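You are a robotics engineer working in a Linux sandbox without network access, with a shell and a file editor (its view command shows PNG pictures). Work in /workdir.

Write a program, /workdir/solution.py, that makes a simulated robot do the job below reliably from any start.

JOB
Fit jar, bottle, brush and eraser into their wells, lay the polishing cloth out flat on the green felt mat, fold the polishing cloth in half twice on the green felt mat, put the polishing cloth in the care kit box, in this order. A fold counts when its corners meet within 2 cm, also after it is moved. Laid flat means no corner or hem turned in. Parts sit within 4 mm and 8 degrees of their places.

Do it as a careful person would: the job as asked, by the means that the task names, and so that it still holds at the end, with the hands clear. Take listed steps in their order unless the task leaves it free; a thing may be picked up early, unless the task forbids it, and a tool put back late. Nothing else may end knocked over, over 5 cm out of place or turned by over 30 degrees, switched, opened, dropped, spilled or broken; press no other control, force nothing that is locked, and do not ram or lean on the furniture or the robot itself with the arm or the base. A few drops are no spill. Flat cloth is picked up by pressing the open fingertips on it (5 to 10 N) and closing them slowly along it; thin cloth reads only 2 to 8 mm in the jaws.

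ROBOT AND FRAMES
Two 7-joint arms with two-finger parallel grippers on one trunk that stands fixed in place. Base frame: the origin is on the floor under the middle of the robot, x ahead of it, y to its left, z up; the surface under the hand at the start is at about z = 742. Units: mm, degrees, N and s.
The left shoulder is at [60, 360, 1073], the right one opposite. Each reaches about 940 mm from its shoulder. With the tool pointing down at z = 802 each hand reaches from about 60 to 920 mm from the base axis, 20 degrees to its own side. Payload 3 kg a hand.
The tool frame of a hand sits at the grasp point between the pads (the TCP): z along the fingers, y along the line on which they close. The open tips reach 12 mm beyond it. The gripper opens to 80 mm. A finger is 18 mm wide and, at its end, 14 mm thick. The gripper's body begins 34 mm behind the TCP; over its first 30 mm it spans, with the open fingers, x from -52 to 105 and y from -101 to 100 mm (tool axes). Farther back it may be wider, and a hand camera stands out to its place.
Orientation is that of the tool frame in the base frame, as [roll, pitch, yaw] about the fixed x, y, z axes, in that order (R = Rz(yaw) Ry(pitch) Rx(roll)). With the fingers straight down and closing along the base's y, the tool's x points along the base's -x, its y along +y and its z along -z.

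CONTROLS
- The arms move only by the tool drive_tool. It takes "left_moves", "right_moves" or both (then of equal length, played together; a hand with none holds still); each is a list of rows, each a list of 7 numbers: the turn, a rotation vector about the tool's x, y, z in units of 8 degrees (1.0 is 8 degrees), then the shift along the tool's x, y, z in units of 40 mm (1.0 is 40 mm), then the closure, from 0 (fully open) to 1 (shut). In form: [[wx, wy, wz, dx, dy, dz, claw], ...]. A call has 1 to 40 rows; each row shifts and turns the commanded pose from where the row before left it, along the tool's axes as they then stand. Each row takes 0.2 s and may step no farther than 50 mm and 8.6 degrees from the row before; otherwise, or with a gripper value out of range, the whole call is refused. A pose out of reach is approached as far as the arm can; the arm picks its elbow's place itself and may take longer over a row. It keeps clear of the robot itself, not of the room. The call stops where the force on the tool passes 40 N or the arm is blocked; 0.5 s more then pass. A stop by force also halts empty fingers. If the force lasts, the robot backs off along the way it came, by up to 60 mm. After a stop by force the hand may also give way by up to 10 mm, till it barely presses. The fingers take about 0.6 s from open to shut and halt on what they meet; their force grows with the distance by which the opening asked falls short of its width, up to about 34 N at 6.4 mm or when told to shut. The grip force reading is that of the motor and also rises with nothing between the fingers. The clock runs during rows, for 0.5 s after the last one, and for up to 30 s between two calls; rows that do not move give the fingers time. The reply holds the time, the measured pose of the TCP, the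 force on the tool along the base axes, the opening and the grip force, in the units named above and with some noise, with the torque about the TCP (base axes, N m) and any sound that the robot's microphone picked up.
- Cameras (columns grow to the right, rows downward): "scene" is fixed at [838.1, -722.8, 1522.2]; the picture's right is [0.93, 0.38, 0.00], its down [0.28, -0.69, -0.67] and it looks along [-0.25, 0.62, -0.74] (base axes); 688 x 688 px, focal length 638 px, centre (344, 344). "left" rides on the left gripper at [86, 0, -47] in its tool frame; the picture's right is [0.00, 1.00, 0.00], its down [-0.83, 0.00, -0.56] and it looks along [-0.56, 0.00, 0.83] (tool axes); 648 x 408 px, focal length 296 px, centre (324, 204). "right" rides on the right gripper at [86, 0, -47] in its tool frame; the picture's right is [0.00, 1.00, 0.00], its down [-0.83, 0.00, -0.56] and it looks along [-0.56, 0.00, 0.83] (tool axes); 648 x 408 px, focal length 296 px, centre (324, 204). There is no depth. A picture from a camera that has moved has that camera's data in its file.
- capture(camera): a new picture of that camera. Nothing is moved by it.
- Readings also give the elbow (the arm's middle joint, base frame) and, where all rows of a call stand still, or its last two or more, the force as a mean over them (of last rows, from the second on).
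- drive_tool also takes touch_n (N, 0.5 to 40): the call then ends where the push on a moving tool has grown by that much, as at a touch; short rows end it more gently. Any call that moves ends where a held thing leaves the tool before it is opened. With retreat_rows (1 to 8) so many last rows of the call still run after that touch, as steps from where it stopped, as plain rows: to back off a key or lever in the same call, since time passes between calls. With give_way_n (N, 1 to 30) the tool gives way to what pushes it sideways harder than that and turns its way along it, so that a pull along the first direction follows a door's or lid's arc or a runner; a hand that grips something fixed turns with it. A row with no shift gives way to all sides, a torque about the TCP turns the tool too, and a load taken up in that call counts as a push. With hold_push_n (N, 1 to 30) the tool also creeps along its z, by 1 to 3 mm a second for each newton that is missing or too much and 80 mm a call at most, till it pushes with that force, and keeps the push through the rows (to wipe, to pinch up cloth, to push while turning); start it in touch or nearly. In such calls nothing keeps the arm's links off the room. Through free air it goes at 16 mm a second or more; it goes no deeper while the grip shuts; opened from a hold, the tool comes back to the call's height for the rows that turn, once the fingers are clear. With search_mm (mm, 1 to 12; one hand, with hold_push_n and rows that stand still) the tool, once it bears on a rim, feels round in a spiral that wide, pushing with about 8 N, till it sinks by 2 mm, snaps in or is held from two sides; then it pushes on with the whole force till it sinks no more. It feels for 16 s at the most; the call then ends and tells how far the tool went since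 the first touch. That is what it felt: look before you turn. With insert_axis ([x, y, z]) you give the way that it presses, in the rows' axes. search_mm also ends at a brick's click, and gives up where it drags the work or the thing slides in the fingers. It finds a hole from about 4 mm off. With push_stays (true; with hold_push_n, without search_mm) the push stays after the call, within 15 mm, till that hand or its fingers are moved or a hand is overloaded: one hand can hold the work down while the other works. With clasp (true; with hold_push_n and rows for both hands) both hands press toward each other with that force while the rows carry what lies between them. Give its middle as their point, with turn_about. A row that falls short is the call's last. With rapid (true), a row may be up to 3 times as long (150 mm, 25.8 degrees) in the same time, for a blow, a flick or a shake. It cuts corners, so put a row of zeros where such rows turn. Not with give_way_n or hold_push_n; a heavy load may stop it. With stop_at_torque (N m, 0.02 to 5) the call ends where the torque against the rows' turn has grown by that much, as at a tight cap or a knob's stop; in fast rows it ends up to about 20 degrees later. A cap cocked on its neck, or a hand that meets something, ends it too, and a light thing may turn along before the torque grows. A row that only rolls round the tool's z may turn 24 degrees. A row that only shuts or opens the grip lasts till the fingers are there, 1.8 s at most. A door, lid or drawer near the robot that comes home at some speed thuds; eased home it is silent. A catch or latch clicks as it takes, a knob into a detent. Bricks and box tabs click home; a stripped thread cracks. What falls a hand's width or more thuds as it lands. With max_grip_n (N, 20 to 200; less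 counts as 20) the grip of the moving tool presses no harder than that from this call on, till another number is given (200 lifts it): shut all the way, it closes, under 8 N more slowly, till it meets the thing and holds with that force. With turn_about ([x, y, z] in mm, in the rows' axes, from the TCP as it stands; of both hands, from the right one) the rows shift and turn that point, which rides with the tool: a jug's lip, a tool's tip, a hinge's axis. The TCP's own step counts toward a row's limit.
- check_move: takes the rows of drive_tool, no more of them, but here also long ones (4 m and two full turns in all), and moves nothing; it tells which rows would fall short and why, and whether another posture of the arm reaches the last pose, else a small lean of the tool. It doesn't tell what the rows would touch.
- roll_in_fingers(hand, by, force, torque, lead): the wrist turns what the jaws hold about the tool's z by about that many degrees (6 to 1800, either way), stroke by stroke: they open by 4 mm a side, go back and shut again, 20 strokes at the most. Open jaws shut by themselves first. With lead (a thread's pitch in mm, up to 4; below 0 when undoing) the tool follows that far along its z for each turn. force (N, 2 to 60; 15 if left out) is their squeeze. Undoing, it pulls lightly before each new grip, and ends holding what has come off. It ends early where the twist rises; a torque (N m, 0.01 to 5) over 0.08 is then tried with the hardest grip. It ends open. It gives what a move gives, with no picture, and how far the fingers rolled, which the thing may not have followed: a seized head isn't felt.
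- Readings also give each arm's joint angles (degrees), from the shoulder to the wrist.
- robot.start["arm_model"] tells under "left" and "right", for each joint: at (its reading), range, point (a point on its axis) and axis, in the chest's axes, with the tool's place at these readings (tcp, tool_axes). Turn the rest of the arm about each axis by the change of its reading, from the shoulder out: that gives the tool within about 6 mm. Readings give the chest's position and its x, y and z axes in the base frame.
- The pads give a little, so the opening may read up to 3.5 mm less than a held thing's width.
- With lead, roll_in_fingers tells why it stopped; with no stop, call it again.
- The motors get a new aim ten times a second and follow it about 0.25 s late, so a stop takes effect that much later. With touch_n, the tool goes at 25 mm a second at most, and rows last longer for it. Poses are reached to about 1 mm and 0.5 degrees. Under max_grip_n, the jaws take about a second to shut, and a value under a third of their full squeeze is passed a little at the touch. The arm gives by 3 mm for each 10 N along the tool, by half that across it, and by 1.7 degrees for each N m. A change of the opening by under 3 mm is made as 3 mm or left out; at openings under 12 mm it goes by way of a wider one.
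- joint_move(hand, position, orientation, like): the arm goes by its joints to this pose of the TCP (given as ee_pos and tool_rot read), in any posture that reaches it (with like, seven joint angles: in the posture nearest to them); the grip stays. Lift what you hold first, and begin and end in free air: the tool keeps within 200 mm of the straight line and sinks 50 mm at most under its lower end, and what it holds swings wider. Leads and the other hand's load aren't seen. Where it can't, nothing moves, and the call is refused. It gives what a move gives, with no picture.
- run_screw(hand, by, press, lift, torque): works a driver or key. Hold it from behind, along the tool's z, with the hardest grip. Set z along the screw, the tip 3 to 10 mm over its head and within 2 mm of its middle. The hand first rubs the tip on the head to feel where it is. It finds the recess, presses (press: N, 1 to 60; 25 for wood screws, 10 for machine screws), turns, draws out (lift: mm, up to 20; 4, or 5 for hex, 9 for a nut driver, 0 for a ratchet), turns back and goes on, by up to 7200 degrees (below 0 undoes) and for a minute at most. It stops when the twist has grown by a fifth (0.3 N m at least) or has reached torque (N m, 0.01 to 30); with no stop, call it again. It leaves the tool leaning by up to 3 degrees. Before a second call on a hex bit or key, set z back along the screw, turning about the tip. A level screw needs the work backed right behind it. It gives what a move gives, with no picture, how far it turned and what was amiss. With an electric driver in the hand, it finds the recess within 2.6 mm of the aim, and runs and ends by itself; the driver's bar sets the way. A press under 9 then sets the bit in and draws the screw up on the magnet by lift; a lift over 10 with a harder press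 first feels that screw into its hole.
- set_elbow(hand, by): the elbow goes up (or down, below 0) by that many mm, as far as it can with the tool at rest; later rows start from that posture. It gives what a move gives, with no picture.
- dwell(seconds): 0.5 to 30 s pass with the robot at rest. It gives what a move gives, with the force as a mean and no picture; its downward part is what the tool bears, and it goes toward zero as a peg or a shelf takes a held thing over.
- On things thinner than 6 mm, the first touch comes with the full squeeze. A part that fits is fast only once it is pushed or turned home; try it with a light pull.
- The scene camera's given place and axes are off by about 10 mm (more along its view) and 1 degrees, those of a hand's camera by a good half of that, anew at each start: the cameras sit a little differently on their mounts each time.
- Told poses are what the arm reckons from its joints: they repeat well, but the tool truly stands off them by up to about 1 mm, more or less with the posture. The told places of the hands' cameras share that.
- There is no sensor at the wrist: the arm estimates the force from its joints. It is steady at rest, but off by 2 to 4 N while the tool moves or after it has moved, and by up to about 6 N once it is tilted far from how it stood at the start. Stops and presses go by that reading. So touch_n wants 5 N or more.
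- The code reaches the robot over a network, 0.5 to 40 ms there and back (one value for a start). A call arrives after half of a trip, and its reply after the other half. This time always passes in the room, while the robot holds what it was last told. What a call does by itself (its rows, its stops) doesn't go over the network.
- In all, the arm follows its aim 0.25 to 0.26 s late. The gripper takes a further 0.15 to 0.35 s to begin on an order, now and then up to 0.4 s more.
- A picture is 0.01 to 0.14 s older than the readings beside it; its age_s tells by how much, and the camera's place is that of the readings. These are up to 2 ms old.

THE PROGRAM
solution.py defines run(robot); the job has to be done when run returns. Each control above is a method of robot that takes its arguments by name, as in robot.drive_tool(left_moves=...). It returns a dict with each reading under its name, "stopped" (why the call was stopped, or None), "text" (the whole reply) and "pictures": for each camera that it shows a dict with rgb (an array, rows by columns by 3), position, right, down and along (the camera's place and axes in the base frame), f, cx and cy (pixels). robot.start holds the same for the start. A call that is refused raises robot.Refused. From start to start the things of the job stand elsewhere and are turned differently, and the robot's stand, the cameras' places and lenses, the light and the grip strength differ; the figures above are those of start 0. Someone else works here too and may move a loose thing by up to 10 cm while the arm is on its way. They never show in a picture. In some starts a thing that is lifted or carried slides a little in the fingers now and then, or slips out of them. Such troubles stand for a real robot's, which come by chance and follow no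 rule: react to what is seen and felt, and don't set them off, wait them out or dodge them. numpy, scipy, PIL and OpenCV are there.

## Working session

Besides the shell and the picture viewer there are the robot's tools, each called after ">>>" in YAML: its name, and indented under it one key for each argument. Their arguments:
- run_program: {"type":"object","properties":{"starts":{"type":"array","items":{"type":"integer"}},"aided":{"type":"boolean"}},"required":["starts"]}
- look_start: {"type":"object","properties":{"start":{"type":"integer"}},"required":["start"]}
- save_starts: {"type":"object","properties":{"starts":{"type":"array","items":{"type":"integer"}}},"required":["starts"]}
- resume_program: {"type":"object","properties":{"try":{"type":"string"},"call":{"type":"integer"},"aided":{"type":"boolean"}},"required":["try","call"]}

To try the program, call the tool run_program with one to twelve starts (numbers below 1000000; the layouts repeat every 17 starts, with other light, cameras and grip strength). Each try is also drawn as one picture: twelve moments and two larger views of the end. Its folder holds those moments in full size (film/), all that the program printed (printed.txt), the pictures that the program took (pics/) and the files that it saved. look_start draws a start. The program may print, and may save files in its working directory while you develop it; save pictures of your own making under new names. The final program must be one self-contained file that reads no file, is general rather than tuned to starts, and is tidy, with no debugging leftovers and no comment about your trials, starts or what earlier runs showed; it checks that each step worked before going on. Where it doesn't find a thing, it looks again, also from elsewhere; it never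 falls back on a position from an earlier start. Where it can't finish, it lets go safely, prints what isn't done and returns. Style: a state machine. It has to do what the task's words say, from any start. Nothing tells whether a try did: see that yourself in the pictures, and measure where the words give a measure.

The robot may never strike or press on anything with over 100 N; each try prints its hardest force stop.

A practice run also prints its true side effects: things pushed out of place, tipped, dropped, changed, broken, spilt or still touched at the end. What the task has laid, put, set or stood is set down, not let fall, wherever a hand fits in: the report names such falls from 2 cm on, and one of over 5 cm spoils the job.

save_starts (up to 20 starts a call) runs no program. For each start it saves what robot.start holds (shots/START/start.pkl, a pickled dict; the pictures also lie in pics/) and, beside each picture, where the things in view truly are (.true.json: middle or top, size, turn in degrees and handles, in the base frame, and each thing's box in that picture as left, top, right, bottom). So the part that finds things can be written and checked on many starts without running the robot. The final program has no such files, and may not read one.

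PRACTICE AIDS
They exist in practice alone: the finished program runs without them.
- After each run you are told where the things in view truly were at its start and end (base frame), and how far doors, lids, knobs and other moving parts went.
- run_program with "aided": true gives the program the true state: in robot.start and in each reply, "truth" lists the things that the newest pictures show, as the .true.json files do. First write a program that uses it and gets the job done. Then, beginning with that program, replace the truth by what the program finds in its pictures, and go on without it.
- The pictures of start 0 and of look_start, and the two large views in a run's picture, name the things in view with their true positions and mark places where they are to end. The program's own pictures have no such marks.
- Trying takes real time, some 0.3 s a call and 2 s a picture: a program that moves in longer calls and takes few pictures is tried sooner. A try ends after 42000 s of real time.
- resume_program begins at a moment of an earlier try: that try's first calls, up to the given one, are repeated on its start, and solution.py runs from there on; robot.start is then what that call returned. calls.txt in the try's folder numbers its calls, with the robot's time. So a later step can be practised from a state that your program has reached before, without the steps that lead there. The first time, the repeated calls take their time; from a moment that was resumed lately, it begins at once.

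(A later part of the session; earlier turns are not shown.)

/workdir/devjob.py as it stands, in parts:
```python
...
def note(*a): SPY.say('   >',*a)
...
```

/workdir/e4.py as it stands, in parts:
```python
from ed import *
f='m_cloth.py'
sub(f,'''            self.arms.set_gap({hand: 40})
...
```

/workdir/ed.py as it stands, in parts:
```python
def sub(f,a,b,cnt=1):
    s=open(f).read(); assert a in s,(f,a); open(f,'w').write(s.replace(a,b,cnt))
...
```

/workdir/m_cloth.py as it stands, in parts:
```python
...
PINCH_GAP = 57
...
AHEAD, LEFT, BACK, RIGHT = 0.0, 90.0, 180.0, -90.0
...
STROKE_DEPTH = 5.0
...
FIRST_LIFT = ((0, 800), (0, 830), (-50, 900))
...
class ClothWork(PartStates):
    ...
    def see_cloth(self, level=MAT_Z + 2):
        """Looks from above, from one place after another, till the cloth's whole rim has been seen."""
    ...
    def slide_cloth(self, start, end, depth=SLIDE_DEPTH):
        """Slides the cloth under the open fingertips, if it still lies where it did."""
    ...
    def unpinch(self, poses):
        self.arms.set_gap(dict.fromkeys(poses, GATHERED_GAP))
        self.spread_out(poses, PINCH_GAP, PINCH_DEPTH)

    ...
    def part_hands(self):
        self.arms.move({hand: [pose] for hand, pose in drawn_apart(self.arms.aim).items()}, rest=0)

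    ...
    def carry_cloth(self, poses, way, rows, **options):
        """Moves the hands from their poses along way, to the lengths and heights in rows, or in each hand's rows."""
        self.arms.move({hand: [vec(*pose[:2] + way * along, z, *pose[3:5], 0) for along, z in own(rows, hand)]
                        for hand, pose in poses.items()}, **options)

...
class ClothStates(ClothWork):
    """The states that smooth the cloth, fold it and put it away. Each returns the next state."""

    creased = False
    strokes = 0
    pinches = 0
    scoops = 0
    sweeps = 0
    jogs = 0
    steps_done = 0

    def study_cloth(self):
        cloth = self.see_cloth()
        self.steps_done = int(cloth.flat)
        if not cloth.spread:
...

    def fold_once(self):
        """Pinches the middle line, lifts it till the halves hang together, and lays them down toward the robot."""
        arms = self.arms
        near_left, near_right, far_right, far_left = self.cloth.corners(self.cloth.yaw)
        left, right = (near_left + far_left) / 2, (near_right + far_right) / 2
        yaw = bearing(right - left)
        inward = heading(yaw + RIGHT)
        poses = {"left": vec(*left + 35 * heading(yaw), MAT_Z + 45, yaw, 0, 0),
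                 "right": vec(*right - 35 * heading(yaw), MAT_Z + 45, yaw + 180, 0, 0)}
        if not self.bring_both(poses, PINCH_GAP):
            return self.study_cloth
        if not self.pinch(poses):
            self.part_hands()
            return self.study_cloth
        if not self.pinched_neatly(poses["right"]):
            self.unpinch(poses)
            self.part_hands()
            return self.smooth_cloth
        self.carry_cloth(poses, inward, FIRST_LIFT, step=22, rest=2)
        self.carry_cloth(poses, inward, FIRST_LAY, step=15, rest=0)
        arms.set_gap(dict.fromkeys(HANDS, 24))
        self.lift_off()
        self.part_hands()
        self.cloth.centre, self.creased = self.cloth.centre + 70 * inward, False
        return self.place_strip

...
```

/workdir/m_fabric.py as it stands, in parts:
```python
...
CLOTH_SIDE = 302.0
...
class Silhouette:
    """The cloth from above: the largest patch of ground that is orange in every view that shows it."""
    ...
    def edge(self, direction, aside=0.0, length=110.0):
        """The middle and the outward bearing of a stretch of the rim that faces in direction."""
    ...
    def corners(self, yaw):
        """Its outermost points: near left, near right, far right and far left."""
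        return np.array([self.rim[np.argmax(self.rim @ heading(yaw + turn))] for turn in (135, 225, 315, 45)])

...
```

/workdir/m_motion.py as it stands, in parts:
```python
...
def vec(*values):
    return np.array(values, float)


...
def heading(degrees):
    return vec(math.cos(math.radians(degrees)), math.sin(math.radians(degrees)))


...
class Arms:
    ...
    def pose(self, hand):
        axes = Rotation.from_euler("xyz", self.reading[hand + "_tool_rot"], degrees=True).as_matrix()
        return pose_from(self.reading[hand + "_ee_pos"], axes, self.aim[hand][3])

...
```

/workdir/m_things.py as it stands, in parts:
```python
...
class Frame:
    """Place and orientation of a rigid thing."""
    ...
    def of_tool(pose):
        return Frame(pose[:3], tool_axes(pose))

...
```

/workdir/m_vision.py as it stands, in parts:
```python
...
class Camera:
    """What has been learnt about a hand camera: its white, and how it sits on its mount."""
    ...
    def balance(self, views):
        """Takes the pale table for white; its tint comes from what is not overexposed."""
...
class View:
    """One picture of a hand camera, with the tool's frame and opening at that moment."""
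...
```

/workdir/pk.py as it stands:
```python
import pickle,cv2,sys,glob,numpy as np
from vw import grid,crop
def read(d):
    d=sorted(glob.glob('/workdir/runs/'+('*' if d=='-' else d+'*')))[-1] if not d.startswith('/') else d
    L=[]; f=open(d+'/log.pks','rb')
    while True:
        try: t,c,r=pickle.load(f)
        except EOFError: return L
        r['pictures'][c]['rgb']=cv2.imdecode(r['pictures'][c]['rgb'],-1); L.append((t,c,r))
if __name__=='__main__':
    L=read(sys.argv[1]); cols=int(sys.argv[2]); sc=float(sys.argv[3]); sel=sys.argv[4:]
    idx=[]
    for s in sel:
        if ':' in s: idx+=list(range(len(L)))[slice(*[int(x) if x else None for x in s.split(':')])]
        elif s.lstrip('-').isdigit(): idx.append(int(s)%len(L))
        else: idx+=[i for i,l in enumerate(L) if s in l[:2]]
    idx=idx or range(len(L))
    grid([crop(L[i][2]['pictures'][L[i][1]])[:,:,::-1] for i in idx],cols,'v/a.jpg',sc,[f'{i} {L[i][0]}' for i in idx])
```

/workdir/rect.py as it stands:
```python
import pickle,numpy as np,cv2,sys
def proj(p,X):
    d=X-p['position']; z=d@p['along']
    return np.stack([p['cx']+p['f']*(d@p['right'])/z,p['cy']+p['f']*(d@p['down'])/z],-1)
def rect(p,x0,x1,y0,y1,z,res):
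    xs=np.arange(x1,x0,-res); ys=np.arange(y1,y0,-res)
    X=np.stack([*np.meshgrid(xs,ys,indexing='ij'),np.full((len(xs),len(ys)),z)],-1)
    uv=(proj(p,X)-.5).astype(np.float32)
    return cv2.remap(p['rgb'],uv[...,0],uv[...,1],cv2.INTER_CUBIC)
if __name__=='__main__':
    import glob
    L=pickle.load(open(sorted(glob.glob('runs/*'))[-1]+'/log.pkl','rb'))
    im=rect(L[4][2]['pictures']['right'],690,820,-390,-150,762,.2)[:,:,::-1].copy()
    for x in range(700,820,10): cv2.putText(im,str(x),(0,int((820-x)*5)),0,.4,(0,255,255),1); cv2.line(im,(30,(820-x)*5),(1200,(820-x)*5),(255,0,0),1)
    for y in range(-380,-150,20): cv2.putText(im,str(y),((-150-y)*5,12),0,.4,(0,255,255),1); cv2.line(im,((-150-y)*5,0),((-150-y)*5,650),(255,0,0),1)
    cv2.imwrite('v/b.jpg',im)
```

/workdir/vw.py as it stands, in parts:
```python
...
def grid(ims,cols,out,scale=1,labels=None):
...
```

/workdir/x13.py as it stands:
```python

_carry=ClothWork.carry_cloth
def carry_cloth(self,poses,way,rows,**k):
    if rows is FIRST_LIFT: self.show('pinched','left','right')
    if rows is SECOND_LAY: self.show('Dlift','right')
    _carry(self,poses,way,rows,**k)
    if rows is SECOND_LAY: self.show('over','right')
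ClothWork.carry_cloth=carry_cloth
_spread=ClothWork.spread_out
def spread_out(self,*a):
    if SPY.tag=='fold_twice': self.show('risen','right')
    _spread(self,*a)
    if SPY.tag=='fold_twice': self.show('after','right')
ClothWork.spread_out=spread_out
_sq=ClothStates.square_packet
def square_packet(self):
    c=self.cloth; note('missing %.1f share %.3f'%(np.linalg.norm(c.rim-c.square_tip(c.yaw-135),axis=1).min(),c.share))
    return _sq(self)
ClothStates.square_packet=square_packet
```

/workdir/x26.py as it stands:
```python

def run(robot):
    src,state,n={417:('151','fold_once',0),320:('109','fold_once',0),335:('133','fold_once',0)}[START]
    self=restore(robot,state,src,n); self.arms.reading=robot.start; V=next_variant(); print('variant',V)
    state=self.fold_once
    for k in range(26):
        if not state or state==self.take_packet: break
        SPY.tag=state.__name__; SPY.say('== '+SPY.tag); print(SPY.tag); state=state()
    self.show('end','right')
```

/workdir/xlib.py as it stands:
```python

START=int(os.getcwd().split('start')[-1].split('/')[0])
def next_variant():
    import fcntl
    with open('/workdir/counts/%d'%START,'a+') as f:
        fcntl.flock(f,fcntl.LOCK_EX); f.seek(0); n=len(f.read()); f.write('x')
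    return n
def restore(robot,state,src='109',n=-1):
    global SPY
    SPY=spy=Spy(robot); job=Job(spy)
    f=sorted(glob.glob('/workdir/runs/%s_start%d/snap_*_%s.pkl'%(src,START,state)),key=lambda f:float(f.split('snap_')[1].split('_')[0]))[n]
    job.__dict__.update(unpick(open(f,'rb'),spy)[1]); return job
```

```bash
cd /workdir && cat > pz.py <<'E'
import sys,glob,re,ast,numpy as np
for r in sys.argv[1:]:
  for d in sorted(glob.glob('/workdir/runs/'+r+'*')):
    T=open(d+'/trace.txt').read().split('\n'); out=''
    for i,l in enumerate(T):
        if '@ pinched' in l and '[[' in l:
            c=np.array(ast.literal_eval(l[l.index('[['):l.index(']]')+2]))[:,:2]
            c=c[np.argsort(c[:,1])]; R=c[:2]; L=c[2:]
            pre=[x for x in T[:i] if '> cloth' in x][-1]; pre=re.findall(r'\]\] (\[[\d, ]+\])',pre)[0]
            post=[x for x in T[i:] if '> cloth' in x][0]; tr=post[post.index('TRUE'):]; post=re.findall(r'\]\] (\[[\d, ]+\])',post)[0]
            out+='R %3d L %3d pre %s post %s %s'%(np.linalg.norm(R[0]-R[1]),np.linalg.norm(L[0]-L[1]),pre,post,tr[5:36])
    print(d.split('/')[-1],out,sum('== fold_twice' in l for l in T))
E
python3 pz.py 133_ 135_ 136_ 142_ 148_ 151_ 152_ 153_; grep -n "def look\b" -A14 m_job.py; grep -n "def unscreened" -A14 m_job.py; grep -n '"scene"' m_*.py
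```

```text
133_start332 R 268 L 257 pre [298, 306, 304, 300, 419, 435] post [307, 152, 312, 147, 340, 347] ([303, 6, 307, 9, 298, 312], (0 1
133_start333 R 270 L 255 pre [301, 306, 307, 294, 418, 437] post [314, 153, 314, 147, 343, 353] ([303, 7, 307, 11, 297, 313], ( 3
133_start334 R 266 L 256 pre [300, 301, 303, 290, 412, 432] post [312, 153, 308, 151, 340, 351] ([303, 5, 304, 9, 298, 309], (0 1
133_start335 R 258 L 255 pre [300, 302, 303, 292, 414, 432] post [313, 152, 308, 152, 342, 349] ([302, 4, 305, 9, 299, 308], (0 2
133_start336 R 270 L 253 pre [300, 304, 304, 292, 414, 434] post [313, 149, 309, 149, 342, 348] ([303, 6, 305, 8, 298, 310], (0 1
133_start337  0
133_start338 R 271 L 255 pre [299, 304, 306, 293, 415, 435] post [313, 153, 310, 150, 343, 350] ([304, 5, 305, 9, 299, 310], (0 2
133_start339 R 268 L 255 pre [301, 308, 303, 294, 416, 437] post [314, 148, 313, 148, 343, 350] ([303, 8, 305, 9, 296, 312], (0 1
133_start340 R 267 L 255 pre [299, 304, 306, 294, 416, 435] post [310, 154, 309, 151, 340, 350] ([303, 3, 306, 9, 300, 309], (0 3
133_start341 R 269 L 256 pre [300, 301, 307, 293, 415, 434] post [313, 152, 312, 148, 342, 351] ([302, 5, 306, 9, 297, 311], (0 1
133_start342 R 269 L 255 pre [300, 303, 307, 292, 416, 434] post [312, 152, 310, 151, 343, 350] ([302, 3, 306, 9, 300, 308], (0 1
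133_start343 R 269 L 254 pre [302, 305, 306, 292, 416, 436] post [313, 150, 313, 148, 343, 350] ([303, 5, 308, 10, 298, 313], ( 1
135_start344 R 265 L 255 pre [300, 304, 304, 291, 414, 433] post [312, 147, 312, 147, 342, 348] ([303, 7, 305, 8, 297, 311], (0 1
135_start345 R 269 L 254 pre [299, 303, 305, 294, 416, 433] post [312, 151, 308, 151, 341, 349] ([304, 3, 306, 7, 301, 309], (0 1
135_start346 R 266 L 255 pre [303, 306, 305, 291, 416, 436] post [311, 155, 310, 150, 342, 350] ([304, 6, 305, 7, 299, 310], (0 1
135_start347 R 269 L 254 pre [301, 307, 303, 290, 414, 435] post [311, 152, 311, 147, 341, 349] ([302, 7, 306, 10, 296, 312], ( 1
135_start348 R 271 L 254 pre [301, 305, 308, 294, 417, 436] post [314, 150, 312, 151, 344, 351] ([303, 5, 306, 10, 299, 310], ( 1
135_start349 R 265 L 256 pre [297, 306, 303, 300, 419, 433] post [306, 152, 309, 148, 339, 346] ([303, 6, 305, 7, 298, 310], (0 1
135_start350 R 271 L 256 pre [300, 306, 306, 294, 417, 436] post [314, 153, 310, 153, 343, 352] ([303, 4, 305, 9, 299, 309], (0 1
135_start351 R 267 L 254 pre [302, 302, 306, 292, 414, 436] post [313, 150, 310, 152, 343, 350] ([303, 5, 305, 9, 299, 309], (0 4
135_start352 R 269 L 255 pre [299, 303, 304, 292, 415, 432] post [314, 147, 311, 147, 341, 349] ([301, 6, 306, 9, 297, 310], (0 1
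135_start353 R 268 L 255 pre [301, 302, 307, 293, 415, 436] post [313, 149, 312, 147, 344, 348] ([302, 6, 306, 9, 297, 311], (0 1
135_start354 R 267 L 254 pre [298, 305, 305, 300, 419, 436] post [308, 155, 308, 148, 340, 346] ([302, 4, 306, 7, 299, 309], (0 1
135_start355 R 269 L 253 pre [300, 303, 307, 293, 415, 436] post [313, 150, 311, 152, 342, 352] ([304, 5, 305, 8, 299, 310], (0 2
136_start356 R 270 L 253 pre [302, 303, 304, 294, 416, 435] post [314, 151, 312, 152, 345, 351] ([305, 3, 307, 9, 303, 309], (0 1
136_start357 R 271 L 255 pre [300, 303, 305, 293, 415, 434] post [311, 150, 310, 152, 342, 349] ([303, 4, 305, 8, 300, 308], (0 3
136_start358 R 268 L 254 pre [301, 303, 305, 293, 415, 435] post [313, 153, 308, 152, 343, 349] ([304, 5, 305, 8, 300, 309], (0 1
136_start359 R 269 L 255 pre [301, 305, 306, 292, 417, 435] post [312, 153, 309, 151, 342, 349] ([301, 4, 306, 9, 298, 310], (0 1
136_start360 R 264 L 255 pre [301, 303, 304, 290, 413, 434] post [310, 150, 313, 147, 340, 350] ([301, 7, 305, 11, 294, 312], ( 1
136_start361 R 267 L 255 pre [301, 302, 304, 294, 416, 434] post [311, 149, 310, 151, 342, 348] ([302, 5, 305, 9, 298, 309], (0 1
136_start362 R 270 L 254 pre [299, 301, 305, 294, 414, 434] post [310, 152, 311, 147, 341, 349] ([303, 5, 306, 9, 298, 311], (0 2
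136_start363 R 271 L 253 pre [302, 306, 303, 293, 416, 435] post [312, 153, 308, 150, 342, 348] ([304, 4, 305, 8, 300, 309], (0 1
136_start364 R 269 L 256 pre [301, 304, 305, 291, 414, 435] post [314, 151, 311, 150, 343, 351] ([305, 4, 306, 9, 301, 310], (0 1
136_start365 R 269 L 254 pre [301, 305, 304, 296, 417, 436] post [312, 151, 310, 151, 343, 349] ([304, 5, 305, 8, 300, 309], (0 1
136_start366 R 267 L 256 pre [298, 306, 304, 298, 419, 434] post [308, 152, 312, 146, 340, 348] ([301, 6, 305, 9, 296, 310], (0 2
136_start367 R 268 L 253 pre [301, 304, 306, 294, 416, 436] post [314, 149, 310, 149, 343, 349] ([304, 6, 305, 7, 299, 310], (0 1
142_start368 R 269 L 255 pre [300, 303, 305, 291, 413, 435] post [311, 154, 307, 150, 340, 349] ([303, 5, 304, 9, 298, 309], (0 1
142_start369 R 264 L 256 pre [301, 303, 306, 293, 415, 435] post [311, 149, 313, 150, 342, 349] ([304, 6, 306, 8, 298, 311], (0 1
142_start370 R 269 L 254 pre [301, 306, 308, 293, 418, 436] post [316, 151, 310, 151, 344, 351] ([305, 3, 307, 10, 303, 309], ( 1
142_start371 R 267 L 255 pre [298, 307, 303, 298, 417, 435] post [308, 150, 310, 148, 341, 346] ([303, 6, 305, 7, 298, 310], (0 1
142_start372 R 269 L 255 pre [299, 305, 304, 294, 414, 436] post [313, 152, 310, 150, 342, 350] ([305, 7, 305, 7, 299, 311], (0 2
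142_start373 R 268 L 254 pre [301, 303, 305, 293, 415, 435] post [313, 150, 311, 148, 343, 348] ([304, 6, 306, 9, 298, 312], (0 1
142_start374 R 268 L 255 pre [301, 306, 306, 294, 418, 436] post [314, 149, 312, 148, 344, 349] ([303, 7, 306, 10, 297, 312], ( 1
142_start375 R 267 L 254 pre [300, 302, 306, 293, 414, 435] post [314, 152, 311, 149, 343, 351] ([304, 7, 306, 9, 298, 312], (0 1
142_start376 R 268 L 254 pre [299, 303, 304, 293, 415, 433] post [312, 151, 314, 146, 342, 350] ([302, 7, 307, 11, 296, 313], ( 7
142_start377 R 269 L 255 pre [300, 304, 305, 291, 414, 435] post [309, 153, 310, 152, 342, 348] ([303, 5, 305, 9, 298, 310], (0 1
142_start378 R 268 L 254 pre [298, 303, 305, 295, 417, 433] post [311, 153, 310, 150, 342, 349] ([306, 5, 305, 7, 302, 309], (0 1
142_start379 R 269 L 256 pre [299, 304, 305, 293, 415, 434] post [311, 153, 309, 152, 342, 350] ([303, 4, 305, 8, 300, 308], (0 1
148_start380 R 267 L 254 pre [301, 305, 304, 294, 417, 435] post [311, 152, 311, 148, 342, 348] ([304, 6, 305, 7, 299, 310], (0 2
148_start381 R 268 L 256 pre [302, 303, 305, 292, 415, 434] post [313, 150, 310, 151, 342, 349] ([303, 4, 306, 8, 300, 309], (0 8
148_start382 R 266 L 255 pre [300, 304, 305, 294, 416, 434] post [313, 151, 308, 151, 341, 350] ([302, 5, 305, 9, 298, 309], (0 1
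148_start383 R 267 L 254 pre [298, 308, 302, 301, 420, 435] post [306, 154, 309, 149, 342, 345] ([304, 4, 305, 5, 301, 308], (0 2
148_start384 R 270 L 255 pre [300, 306, 305, 293, 416, 436] post [311, 153, 313, 147, 341, 351] ([301, 6, 306, 10, 296, 311], ( 2
148_start395 R 269 L 255 pre [301, 305, 305, 294, 418, 435] post [313, 151, 311, 150, 342, 350] ([303, 4, 305, 7, 300, 308], (0 4
148_start396 R 267 L 254 pre [302, 304, 305, 294, 416, 436] post [314, 150, 311, 150, 343, 350] ([302, 6, 305, 10, 297, 310], ( 1
148_start398 R 269 L 254 pre [301, 305, 303, 294, 415, 435] post [315, 150, 311, 151, 343, 351] ([303, 5, 305, 9, 299, 309], (0 2
148_start399 R 270 L 254 pre [300, 304, 306, 293, 416, 434] post [313, 153, 311, 151, 343, 351] ([304, 4, 306, 8, 301, 309], (0 5
148_start400 R 260 L 258 pre [298, 305, 302, 300, 418, 434] post [307, 154, 307, 149, 340, 345] ([304, 5, 302, 4, 300, 306], (0 2
148_start401 R 268 L 253 pre [300, 304, 306, 293, 415, 436] post [312, 155, 310, 151, 342, 351] ([304, 6, 305, 9, 298, 311], (0 1
148_start412 R 267 L 254 pre [300, 302, 306, 293, 416, 433] post [313, 153, 308, 150, 342, 350] ([307, 3, 306, 8, 305, 308], (0 1
151_start414 R 267 L 256 pre [301, 306, 303, 293, 417, 434] post [313, 153, 307, 150, 341, 349] ([306, 2, 304, 12, 305, 305], ( 1
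151_start415 R 269 L 255 pre [302, 303, 304, 293, 416, 434] post [313, 150, 312, 147, 342, 350] ([302, 5, 306, 10, 296, 311], ( 1
151_start416 R 271 L 253 pre [304, 306, 307, 297, 420, 438] post [316, 157, 311, 152, 346, 353] ([306, 3, 305, 11, 304, 307], ( 3
151_start417 R 227 L 262 pre [297, 303, 305, 303, 421, 434] post [307, 136, 305, 147, 338, 337] ([305, 11, 305, 9, 313, 297], ( 7
151_start418 R 267 L 254 pre [300, 304, 306, 294, 415, 436] post [313, 152, 312, 151, 342, 353] ([303, 5, 305, 9, 299, 310], (0 3
151_start419 R 268 L 254 pre [302, 302, 304, 289, 413, 434] post [313, 150, 309, 151, 341, 350] ([303, 5, 305, 9, 298, 310], (0 1
151_start420 R 269 L 254 pre [301, 304, 307, 292, 416, 435] post [311, 153, 310, 151, 342, 349] ([303, 4, 306, 9, 299, 310], (0 3
151_start421 R 266 L 255 pre [300, 306, 306, 293, 416, 436] post [313, 151, 308, 150, 340, 350] ([302, 5, 305, 9, 298, 309], (0 1
151_start422 R 267 L 255 pre [298, 308, 303, 301, 418, 437] post [309, 150, 310, 149, 342, 346] ([302, 5, 305, 7, 298, 309], (0 1
151_start423 R 270 L 254 pre [301, 304, 307, 293, 416, 436] post [312, 153, 311, 151, 343, 350] ([303, 7, 305, 9, 297, 311], (0 1
151_start429 R 270 L 253 pre [302, 304, 305, 293, 416, 436] post [315, 149, 310, 150, 343, 350] ([305, 5, 306, 8, 301, 310], (0 1
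151_start430 R 270 L 253 pre [299, 306, 303, 293, 415, 434] post [313, 149, 310, 150, 342, 349] ([302, 5, 305, 8, 298, 309], (0 2
152_start417 R 224 L 263 pre [298, 274, 308, 308, 417, 423] post [313, 153, 309, 152, 342, 350] ([308, 6, 307, 4, 308, 306], (0 1
43:    def look(self, hand):
44-        return self.view(hand, self.robot.capture(camera=hand)["pictures"][hand])
45-
46-    def bring(self, hand, pose, gap=FULL_OPENING, height=TRAVEL_Z):
47-        """Moves one empty hand to pose, with the other one out of its way."""
48-        other = OTHER[hand]
49-        if np.linalg.norm(self.arms.aim[other][:3] - PARK[other][:3]) > 10:
50-            self.arms.travel({other: PARK[other]}, {other: FULL_OPENING})
51-        self.arms.travel({hand: pose}, {hand: gap}, height)
52-
53-    def look_at(self, target, height=1000, turn=0, pitches=STEEP):
54-        """A picture of target by the hand nearer to it, turned so far from pointing straight at it."""
55-        hand = "right" if target[1] < 40 else "left"
56-        yaw = bearing(target[:2] - SHOULDERS[hand][:2]) / 2 + (turn if hand == "right" else -turn)
57-        self.bring(hand, look_pose(hand, target[:2], height, yaw, pitches))
93:    def unscreened(self, view):
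94-        return view.behind(*[place(corners(part)) for part, place in self.places.items()])
95-
96-    def check_box(self, *views):
97-        """Fits the box anew, after a search if it is not where it was."""
98-        views = [self.unscreened(view) for view in views]
99-        for start in (lambda: self.box, lambda: find_box(views, self.mat)[1]):
100-            model = Model(start() or self.box, box_outline(self.seated), (5, 5, 0, 0, 0, 1), darker_inside=True)
101-            fit([model], views, (5, 2, 1))
102-            if model.support > 0.8:
103-                self.box = model.place
104-                self.places.update({part: part.seat(self.box) for part in self.seated})
105-                return
106-
107-    def sits_in_well(self, part, views):Traceback (most recent call last):
  File "/workdir/pz.py", line 9, in <module>
    pre=[x for x in T[:i] if '> cloth' in x][-1]; pre=re.findall(r'\]\] (\[[\d, ]+\])',pre)[0]
        ~~~~~~~~~~~~~~~~~~~~~~~~~~~~~~~~~~~~^^^^
IndexError: list index out of range
```

```bash
cd /workdir && sed -n 1,110p m_vision.py; sed -n 1,45p m_job.py
```

```text
# ---------------------------------------------------------------------------
# Pictures
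# ---------------------------------------------------------------------------

ORANGE, YELLOW, GREEN, PALE, DARK, FELT, GLARE = (1 << bit for bit in range(7))


class Camera:
    """What has been learnt about a hand camera: its white, and how it sits on its mount."""

    def __init__(self):
        self.white = None
        self.mount = Frame.upright(0, 0, 0, 0)

    def balance(self, views):
        """Takes the pale table for white; its tint comes from what is not overexposed."""
        pixels = np.vstack([view.rgb[::3, ::3].reshape(-1, 3) for view in views]).astype(float)
        rough = np.median(pixels[pixels.min(axis=1) >= np.percentile(pixels.min(axis=1), 80)], axis=0)
        pale = pixels[(pixels / rough).min(axis=1) > 0.75 * (pixels / rough).max(axis=1)]
        level = np.percentile(pale.mean(axis=1), 85)
        pale = pale[pale.max(axis=1) < 250]
        tint = np.median(pale[pale.sum(axis=1) >= np.percentile(pale.sum(axis=1), 90)], axis=0)
        self.white = tint / tint.mean() * (level if level < 250 else 290)


class View:
    """One picture of a hand camera, with the tool's frame and opening at that moment."""

    def __init__(self, camera, picture, tool, opening):
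        self.camera, self.tool = camera, tool
        self.screens = list(tool(finger_points(opening)).reshape(2, -1, 3))
        self.rgb = picture["rgb"]
        self.told = Frame(picture["position"], np.array([picture[k] for k in ("right", "down", "along")]).T)
        self.focal, self.centre = picture["f"], vec(picture["cx"] - 0.5, picture["cy"] - 0.5)

    @property
    def frame(self):
        return self.told @ self.camera.mount

    def project(self, points, frame=None):
        local = (frame or self.frame).inverse()(points)
        return local[..., :2] / np.maximum(local[..., 2:], 1.0) * self.focal + self.centre

    def ground(self, pixels, z):
        """Where the rays through pixels meet the level z."""
        rays = np.insert((pixels - self.centre) / self.focal, 2, 1.0, axis=-1) @ self.frame.axes.T
        return self.frame.origin + rays * (z - self.frame.origin[2]) / np.minimum(rays[..., 2:], -0.05)

    @cached_property
    def colours(self):
        return cv2.GaussianBlur((self.rgb / self.camera.white).astype(np.float32), (0, 0), 0.7)

    @cached_property
    def classes(self):
        hue, saturation, value = cv2.split(cv2.cvtColor(cv2.GaussianBlur(self.colours, (0, 0), 1.0), cv2.COLOR_RGB2HSV))
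        strong = (saturation > 0.27) & (value > 0.1)
        return (ORANGE * (strong & (hue < 36)) + YELLOW * (strong & (hue > 35) & (hue < 75))
                + GREEN * (strong & (hue > 146) & (hue < 175)) + PALE * ((saturation < 0.15) & (value > 0.5))
                + GLARE * ((value > 1.2) | (self.rgb.max(axis=2) > 250)) + DARK * (value < 0.3)
                + FELT * ((hue > 75) & (hue < 175) & (value < 0.72) & (saturation > 0.03)))

    def behind(self, *screens):
        """The same picture, less what further convex bodies (given by their points) hide."""
        view = copy(self)
        view.screens = self.screens + list(screens)
        return view

    @property
    def clear(self):
        """The part of the picture that the fingers and other screens leave free."""
        mask = np.ones(self.rgb.shape[:2], np.uint8)
        for screen in self.screens:
            if self.frame.inverse()(screen)[:, 2].min() > 5:
                cv2.fillConvexPoly(mask, cv2.convexHull(self.project(screen).astype(np.int32)), 0)
        return cv2.erode(mask, np.ones((9, 9)), borderValue=0) > 0

    def lookup(self, image, pixels):
        column = np.clip(pixels[..., 0] + 0.5, 0, image.shape[1] - 1).astype(int)
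        row = np.clip(pixels[..., 1] + 0.5, 0, image.shape[0] - 1).astype(int)
        return image[row, column]


# ---------------------------------------------------------------------------
# Finding things by their colours
# ---------------------------------------------------------------------------


@dataclass
class Probes:
    """Points in a thing's frame that should (or, around it, should not) show some colour classes."""
    points: np.ndarray
    classes: np.ndarray
    inside: np.ndarray
    normals: np.ndarray = None

    @staticmethod
    def flat(*groups):
        return Probes(np.vstack([points for points, _, _ in groups]),
                      np.concatenate([[classes] * len(points) for points, classes, _ in groups]),
                      np.concatenate([[inside] * len(points) for points, _, inside in groups]))

    def agreement(self, views, origins, axes):
        """How well the pictures agree, from 0 to 1, with the thing standing at each of origins."""
        hits, seen, facing = np.zeros((3, 2, len(origins)))
        points = origins[:, None] + self.points @ axes.T
        for view in views:
            weights = np.ones(points.shape[:2])
            if self.normals is not None:
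                frontal = np.sum(unit(view.frame.origin - points) * (self.normals @ axes.T), axis=-1)
                weights = np.where(self.inside, np.maximum(frontal - 0.15, 0), np.abs(frontal) < 0.3)
# ---------------------------------------------------------------------------
# The job
# ---------------------------------------------------------------------------

OTHER = {"left": "right", "right": "left"}
SURE = 0.55
PART_GRIP_N = 30


class GiveUp(Exception):
    """The job can't go on."""


@dataclass
class Hold:
    """A part in a hand: grip is the tool's frame in the part's, goal is where the part is going."""
    hand: str
    part: Part
    grip: Frame
    goal: Frame
    into_well: bool
    may_lean: bool = False
    release: np.ndarray = None
    first_look: Frame = None
    misses: int = 0


class Workplace:
    """The robot with what it knows about the table."""

    def __init__(self, robot):
        self.robot = robot
        self.arms = Arms(robot)
        self.cameras = {hand: Camera() for hand in HANDS}
        self.mat = self.box = None
        self.places = {}
        self.hints = {}
        self.seated = []

    def view(self, hand, picture):
        return View(self.cameras[hand], picture, Frame.of_tool(self.arms.pose(hand)), self.arms.opening(hand))

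    def look(self, hand):
        return self.view(hand, self.robot.capture(camera=hand)["pictures"][hand])
```

```bash
cd /workdir && cp old_cloth14.txt m_cloth.py && python3 - <<'E'
from ed import *
f='m_cloth.py'
sub(f,'''    def fold_once(self):''','''    def widen_cloth(self):
        """Draws the cloth's right part ahead by its far edge, which takes out ridges that run along the mat."""
        cloth = self.see_cloth()
        point, facing = cloth.edge(cloth.yaw + AHEAD, -60)
        point = point - 18 * heading(facing)
        self.slide_cloth(vec(*point, facing), vec(point[0] + 100, point[1], AHEAD), STROKE_DEPTH)
        return self.study_cloth

    def pinched_neatly(self):
        """Whether the right hem is drawn in by no more than the ridge in the fingers. After some tries more is let pass."""
        self.pinches += 1
        cloth = Silhouette([self.overview()], self.mat.origin)
        _, near, far, _ = cloth.corners(self.cloth.yaw)
        return np.linalg.norm(far - near) > CLOTH_SIDE - PINCH_GAP or self.pinches > 2

    def fold_once(self):''')
sub(f,'''            self.part_hands()
            return self.study_cloth
        self.carry_cloth(poses, inward, FIRST_LIFT''','''            self.part_hands()
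            return self.study_cloth
        if not self.pinched_neatly():
            self.unpinch(poses)
            self.part_hands()
            return self.widen_cloth
        self.carry_cloth(poses, inward, FIRST_LIFT''')
sub(f,'''    strokes = 0
''','''    strokes = 0
    pinches = 0
''')
sub('m_job.py','''    def bring(self, hand''','''    def overview(self):
        """A picture by the fixed camera."""
        view = View(Camera(), self.robot.capture(camera="scene")["pictures"]["scene"], Frame.of_tool(self.arms.pose("right")), 0)
        view.camera.balance([view])
        return view

    def bring(self, hand''')
E
cat > x27.py <<'E'

def pinched_neatly(self):
    self.pinches += 1
    cloth = Silhouette([self.overview()], self.mat.origin)
    _, near, far, _ = cloth.corners(self.cloth.yaw)
    note('hem %.0f share %.2f %s %s'%(np.linalg.norm(far - near),cloth.share,near,far)); print('hem %.0f'%np.linalg.norm(far - near))
    return np.linalg.norm(far - near) > CLOTH_SIDE - PINCH_GAP or self.pinches > 2
ClothStates.pinched_neatly=pinched_neatly
E
sed -i 's/state==self.take_packet/state==self.press_crease/' x26.py
rm -rf counts; mkdir counts; EXTRA="x4.py x13.py x27.py xlib.py x26.py" python3 build.py dev; cat build.py; ls m_dev* dev* 2>/dev/null
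```

```text
2089 lines
"""python3 build.py [dev [resume_run_dir [state]]]"""
import sys,os
names=[n for n in('head','motion','things','plan','vision','fabric','job','cloth','main') if os.path.exists(f'/workdir/m_{n}.py')]
parts=[open(f'/workdir/m_{n}.py').read().strip('\n') for n in names]
src='\n\n\n'.join(parts)+'\n'
if len(sys.argv)>1:
    src+='\n\nRESUME=%r\nSTOP=%r\n'%(sys.argv[2:],os.environ.get('STOP',''))+open('/workdir/devjob.py').read()+''.join(open(f).read() for f in os.environ.get('EXTRA','').split())
open('/workdir/solution.py','w').write(src)
compile(src,'solution.py','exec'); print(len(src.split('\n')),'lines')
dev.py
dev_drop.py
devjob.py
```

>>> resume_program:
  try: "109_start320"
  call: 165
  aided: true

```text
start 320: the program ran to its end; ended at 378 s after 112 calls; force stops 0; side effects: none; picture: runs/154_start320/film.png
truly, at the start (base frame, mm): shoe cream jar middle [715.0, -62.0, 763.0], turned 164.0 degrees; sole wash bottle middle [607.0, -32.0, 788.0], turned -163.0 degrees; polish brush middle [508.0, -128.0, 760.0], turned 117.0 degrees; suede eraser middle [784.0, -142.0, 758.0], turned -76.0 degrees; polishing cloth middle [694.0, 143.0, 753.0], its own corners [[587.0, 227.0, 744.0], [517.0, 114.0, 743.0], [805.0, 93.0, 743.0], [864.0, 192.0, 750.0]], 39% lying open; green felt mat top [710.0, -115.0, 742.0], turned 90.0 degrees; care kit box top [616.0, -420.0, 746.0], turned -90.0 degrees; care kit box middle [655.0, -420.0, 755.0], turned -90.0 degrees; number one cube middle [580.0, 440.0, 754.0], turned -96.0 degrees; harbour style block middle [642.0, 445.0, 754.0], turned -87.0 degrees; sale header middle [780.0, 460.0, 781.0], turned -90.0 degrees; header rack middle [780.0, 460.0, 750.0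], turned -90.0 degrees; number zero cube middle [642.0, 530.0, 754.0], turned -82.0 degrees; dune style block middle [580.0, 530.0, 754.0], turned -90.0 degrees; meadow style block middle [704.0, 530.0, 754.0], turned -88.0 degrees
truly, at the end (base frame, mm): shoe cream jar middle [758.0, -354.0, 771.0], turned 164.0 degrees; sole wash bottle middle [758.0, -412.0, 796.0], turned -163.0 degrees; polish brush middle [774.0, -478.0, 768.0], turned 90.0 degrees; suede eraser middle [735.0, -478.0, 766.0], turned -90.0 degrees; polishing cloth middle [592.0, 93.0, 747.0], its own corners [[661.0, 251.0, 743.0], [617.0, -45.0, 743.0], [656.0, -68.0, 743.0], [665.0, 237.0, 746.0]], 50% lying open; green felt mat top [710.0, -115.0, 742.0], turned 90.0 degrees; care kit box top [616.0, -420.0, 746.0], turned -90.0 degrees; care kit box middle [655.0, -420.0, 755.0], turned -90.0 degrees; number one cube middle [580.0, 440.0, 754.0], turned -96.0 degrees
variant 0
fold_once
hem 157
widen_cloth
study_cloth
centre_cloth
study_cloth
fold_once
hem 189
widen_cloth
study_cloth
centre_cloth
study_cloth
fold_once
hem 152
place_strip
```

```bash
cd /workdir && grep -E "^==|> |@|truth polishing" runs/154_start320/trace.txt | cut -c1-240; python3 - <<'E'
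from pk import read
from vw import grid
import cv2
L=read('154_start320'); ims=[];lab=[]
for i,(t,c,rd) in enumerate(L):
    im=rd['pictures'][c]['rgb'][:,:,::-1]
    if c=='scene': im=cv2.resize(im[200:440,130:511],(648,408))
    elif t=='fold_once': continue
    ims.append(im); lab.append(f'{i} {t} {c}')
grid(ims,4,'v/a.jpg',0.7,lab)
E
```

```text
== fold_once
     truth polishing cloth [[520, 242, 744], [508, -55, 743], [810, -61, 743], [821, 245, 743]] 0.99 753.0
     truth polishing cloth [[541, 240, 744], [560, -63, 743], [765, -77, 743], [802, 230, 743]] 0.81 772.0
   > hem 157 share 0.47 [556. -55.] [710. -23.]
== widen_cloth
     truth polishing cloth [[524, 240, 744], [523, -59, 743], [792, -73, 743], [819, 229, 743]] 0.96 762.0
   > cloth share 0.966 yaw -2.0 [667.  87.] [[525, 240], [522, -59], [791, -75], [820, 228]] [299, 269, 304, 295, 412, 414] TRUE ([299, 269, 303, 295, 412, 413], (0.96, 762.0))
== study_cloth
     truth polishing cloth [[540, 236, 744], [524, -62, 743], [831, -74, 743], [840, 232, 743]] 1.0 749.0
   > cloth share 1.030 yaw -1.0 [688.  80.] [[540, 237], [523, -61], [831, -75], [841, 231]] [298, 308, 306, 301, 427, 432] TRUE ([298, 307, 306, 300, 425, 432], (1.0, 749.0))
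== centre_cloth
== study_cloth
     truth polishing cloth [[520, 252, 744], [503, -47, 743], [803, -66, 743], [821, 238, 743]] 1.0 750.0
   > cloth share 1.025 yaw -2.7 [665.  92.] [[521, 253], [502, -47], [803, -67], [823, 236]] [301, 302, 304, 302, 427, 428] TRUE ([299, 301, 305, 301, 426, 427], (1.0, 750.0))
== fold_once
     truth polishing cloth [[542, 253, 744], [521, -48, 743], [761, -86, 743], [802, 222, 743]] 0.85 773.0
   > hem 189 share 0.52 [522. -34.] [711. -30.]
== widen_cloth
     truth polishing cloth [[527, 249, 743], [508, -50, 743], [794, -80, 743], [808, 229, 743]] 0.95 757.0
   > cloth share 0.983 yaw -4.5 [663.  85.] [[527, 249], [507, -50], [793, -81], [810, 226]] [300, 288, 307, 284, 424, 410] TRUE ([300, 288, 309, 282, 424, 410], (0.95, 757.0))
== study_cloth
     truth polishing cloth [[537, 240, 744], [517, -59, 743], [826, -80, 743], [834, 229, 743]] 1.0 749.0
   > cloth share 1.033 yaw -2.4 [683.  79.] [[537, 240], [516, -59], [825, -81], [835, 227]] [300, 310, 308, 298, 431, 428] TRUE ([300, 310, 309, 297, 431, 428], (1.0, 749.0))
== centre_cloth
== study_cloth
     truth polishing cloth [[514, 250, 744], [518, -54, 743], [819, -54, 743], [811, 255, 743]] 1.0 751.0
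   > cloth share 1.030 yaw 0.6 [669.  97.] [[513, 249], [518, -55], [819, -55], [811, 255]] [304, 301, 310, 298, 431, 427] TRUE ([304, 301, 309, 297, 431, 426], (1.0, 751.0))
== fold_once
     truth polishing cloth [[533, 250, 744], [535, -54, 743], [777, -70, 743], [795, 239, 743]] 0.86 774.0
   > hem 152 share 0.50 [536. -41.] [677. -97.]
     truth polishing cloth [[533, 250, 744], [535, -54, 743], [777, -70, 743], [795, 239, 743]] 0.86 774.0
   @ pinched [[533, 250, 744], [535, -54, 743], [777, -70, 743], [795, 239, 743]] 774.0 o [2.4, 2.4] [663, 216, 757]
== place_strip
     truth polishing cloth [[661, 251, 743], [617, -45, 743], [656, -68, 743], [665, 237, 746]] 0.5 773.0
   > cloth share 0.501 yaw 1.9 [595.  97.] [[515, 247], [534, -55], [657, -68], [661, 251]] [303, 124, 319, 146, 346, 331] TRUE ([299, 45, 305, 15, 319, 286], (0.5, 773.0))
     truth polishing cloth [[661, 251, 743], [617, -45, 743], [656, -68, 743], [665, 237, 746]] 0.5 773.0
   @ end [[661, 251, 743], [617, -45, 743], [656, -68, 743], [665, 237, 746]] 773.0 o [79.9] [431, -441, 999]
```

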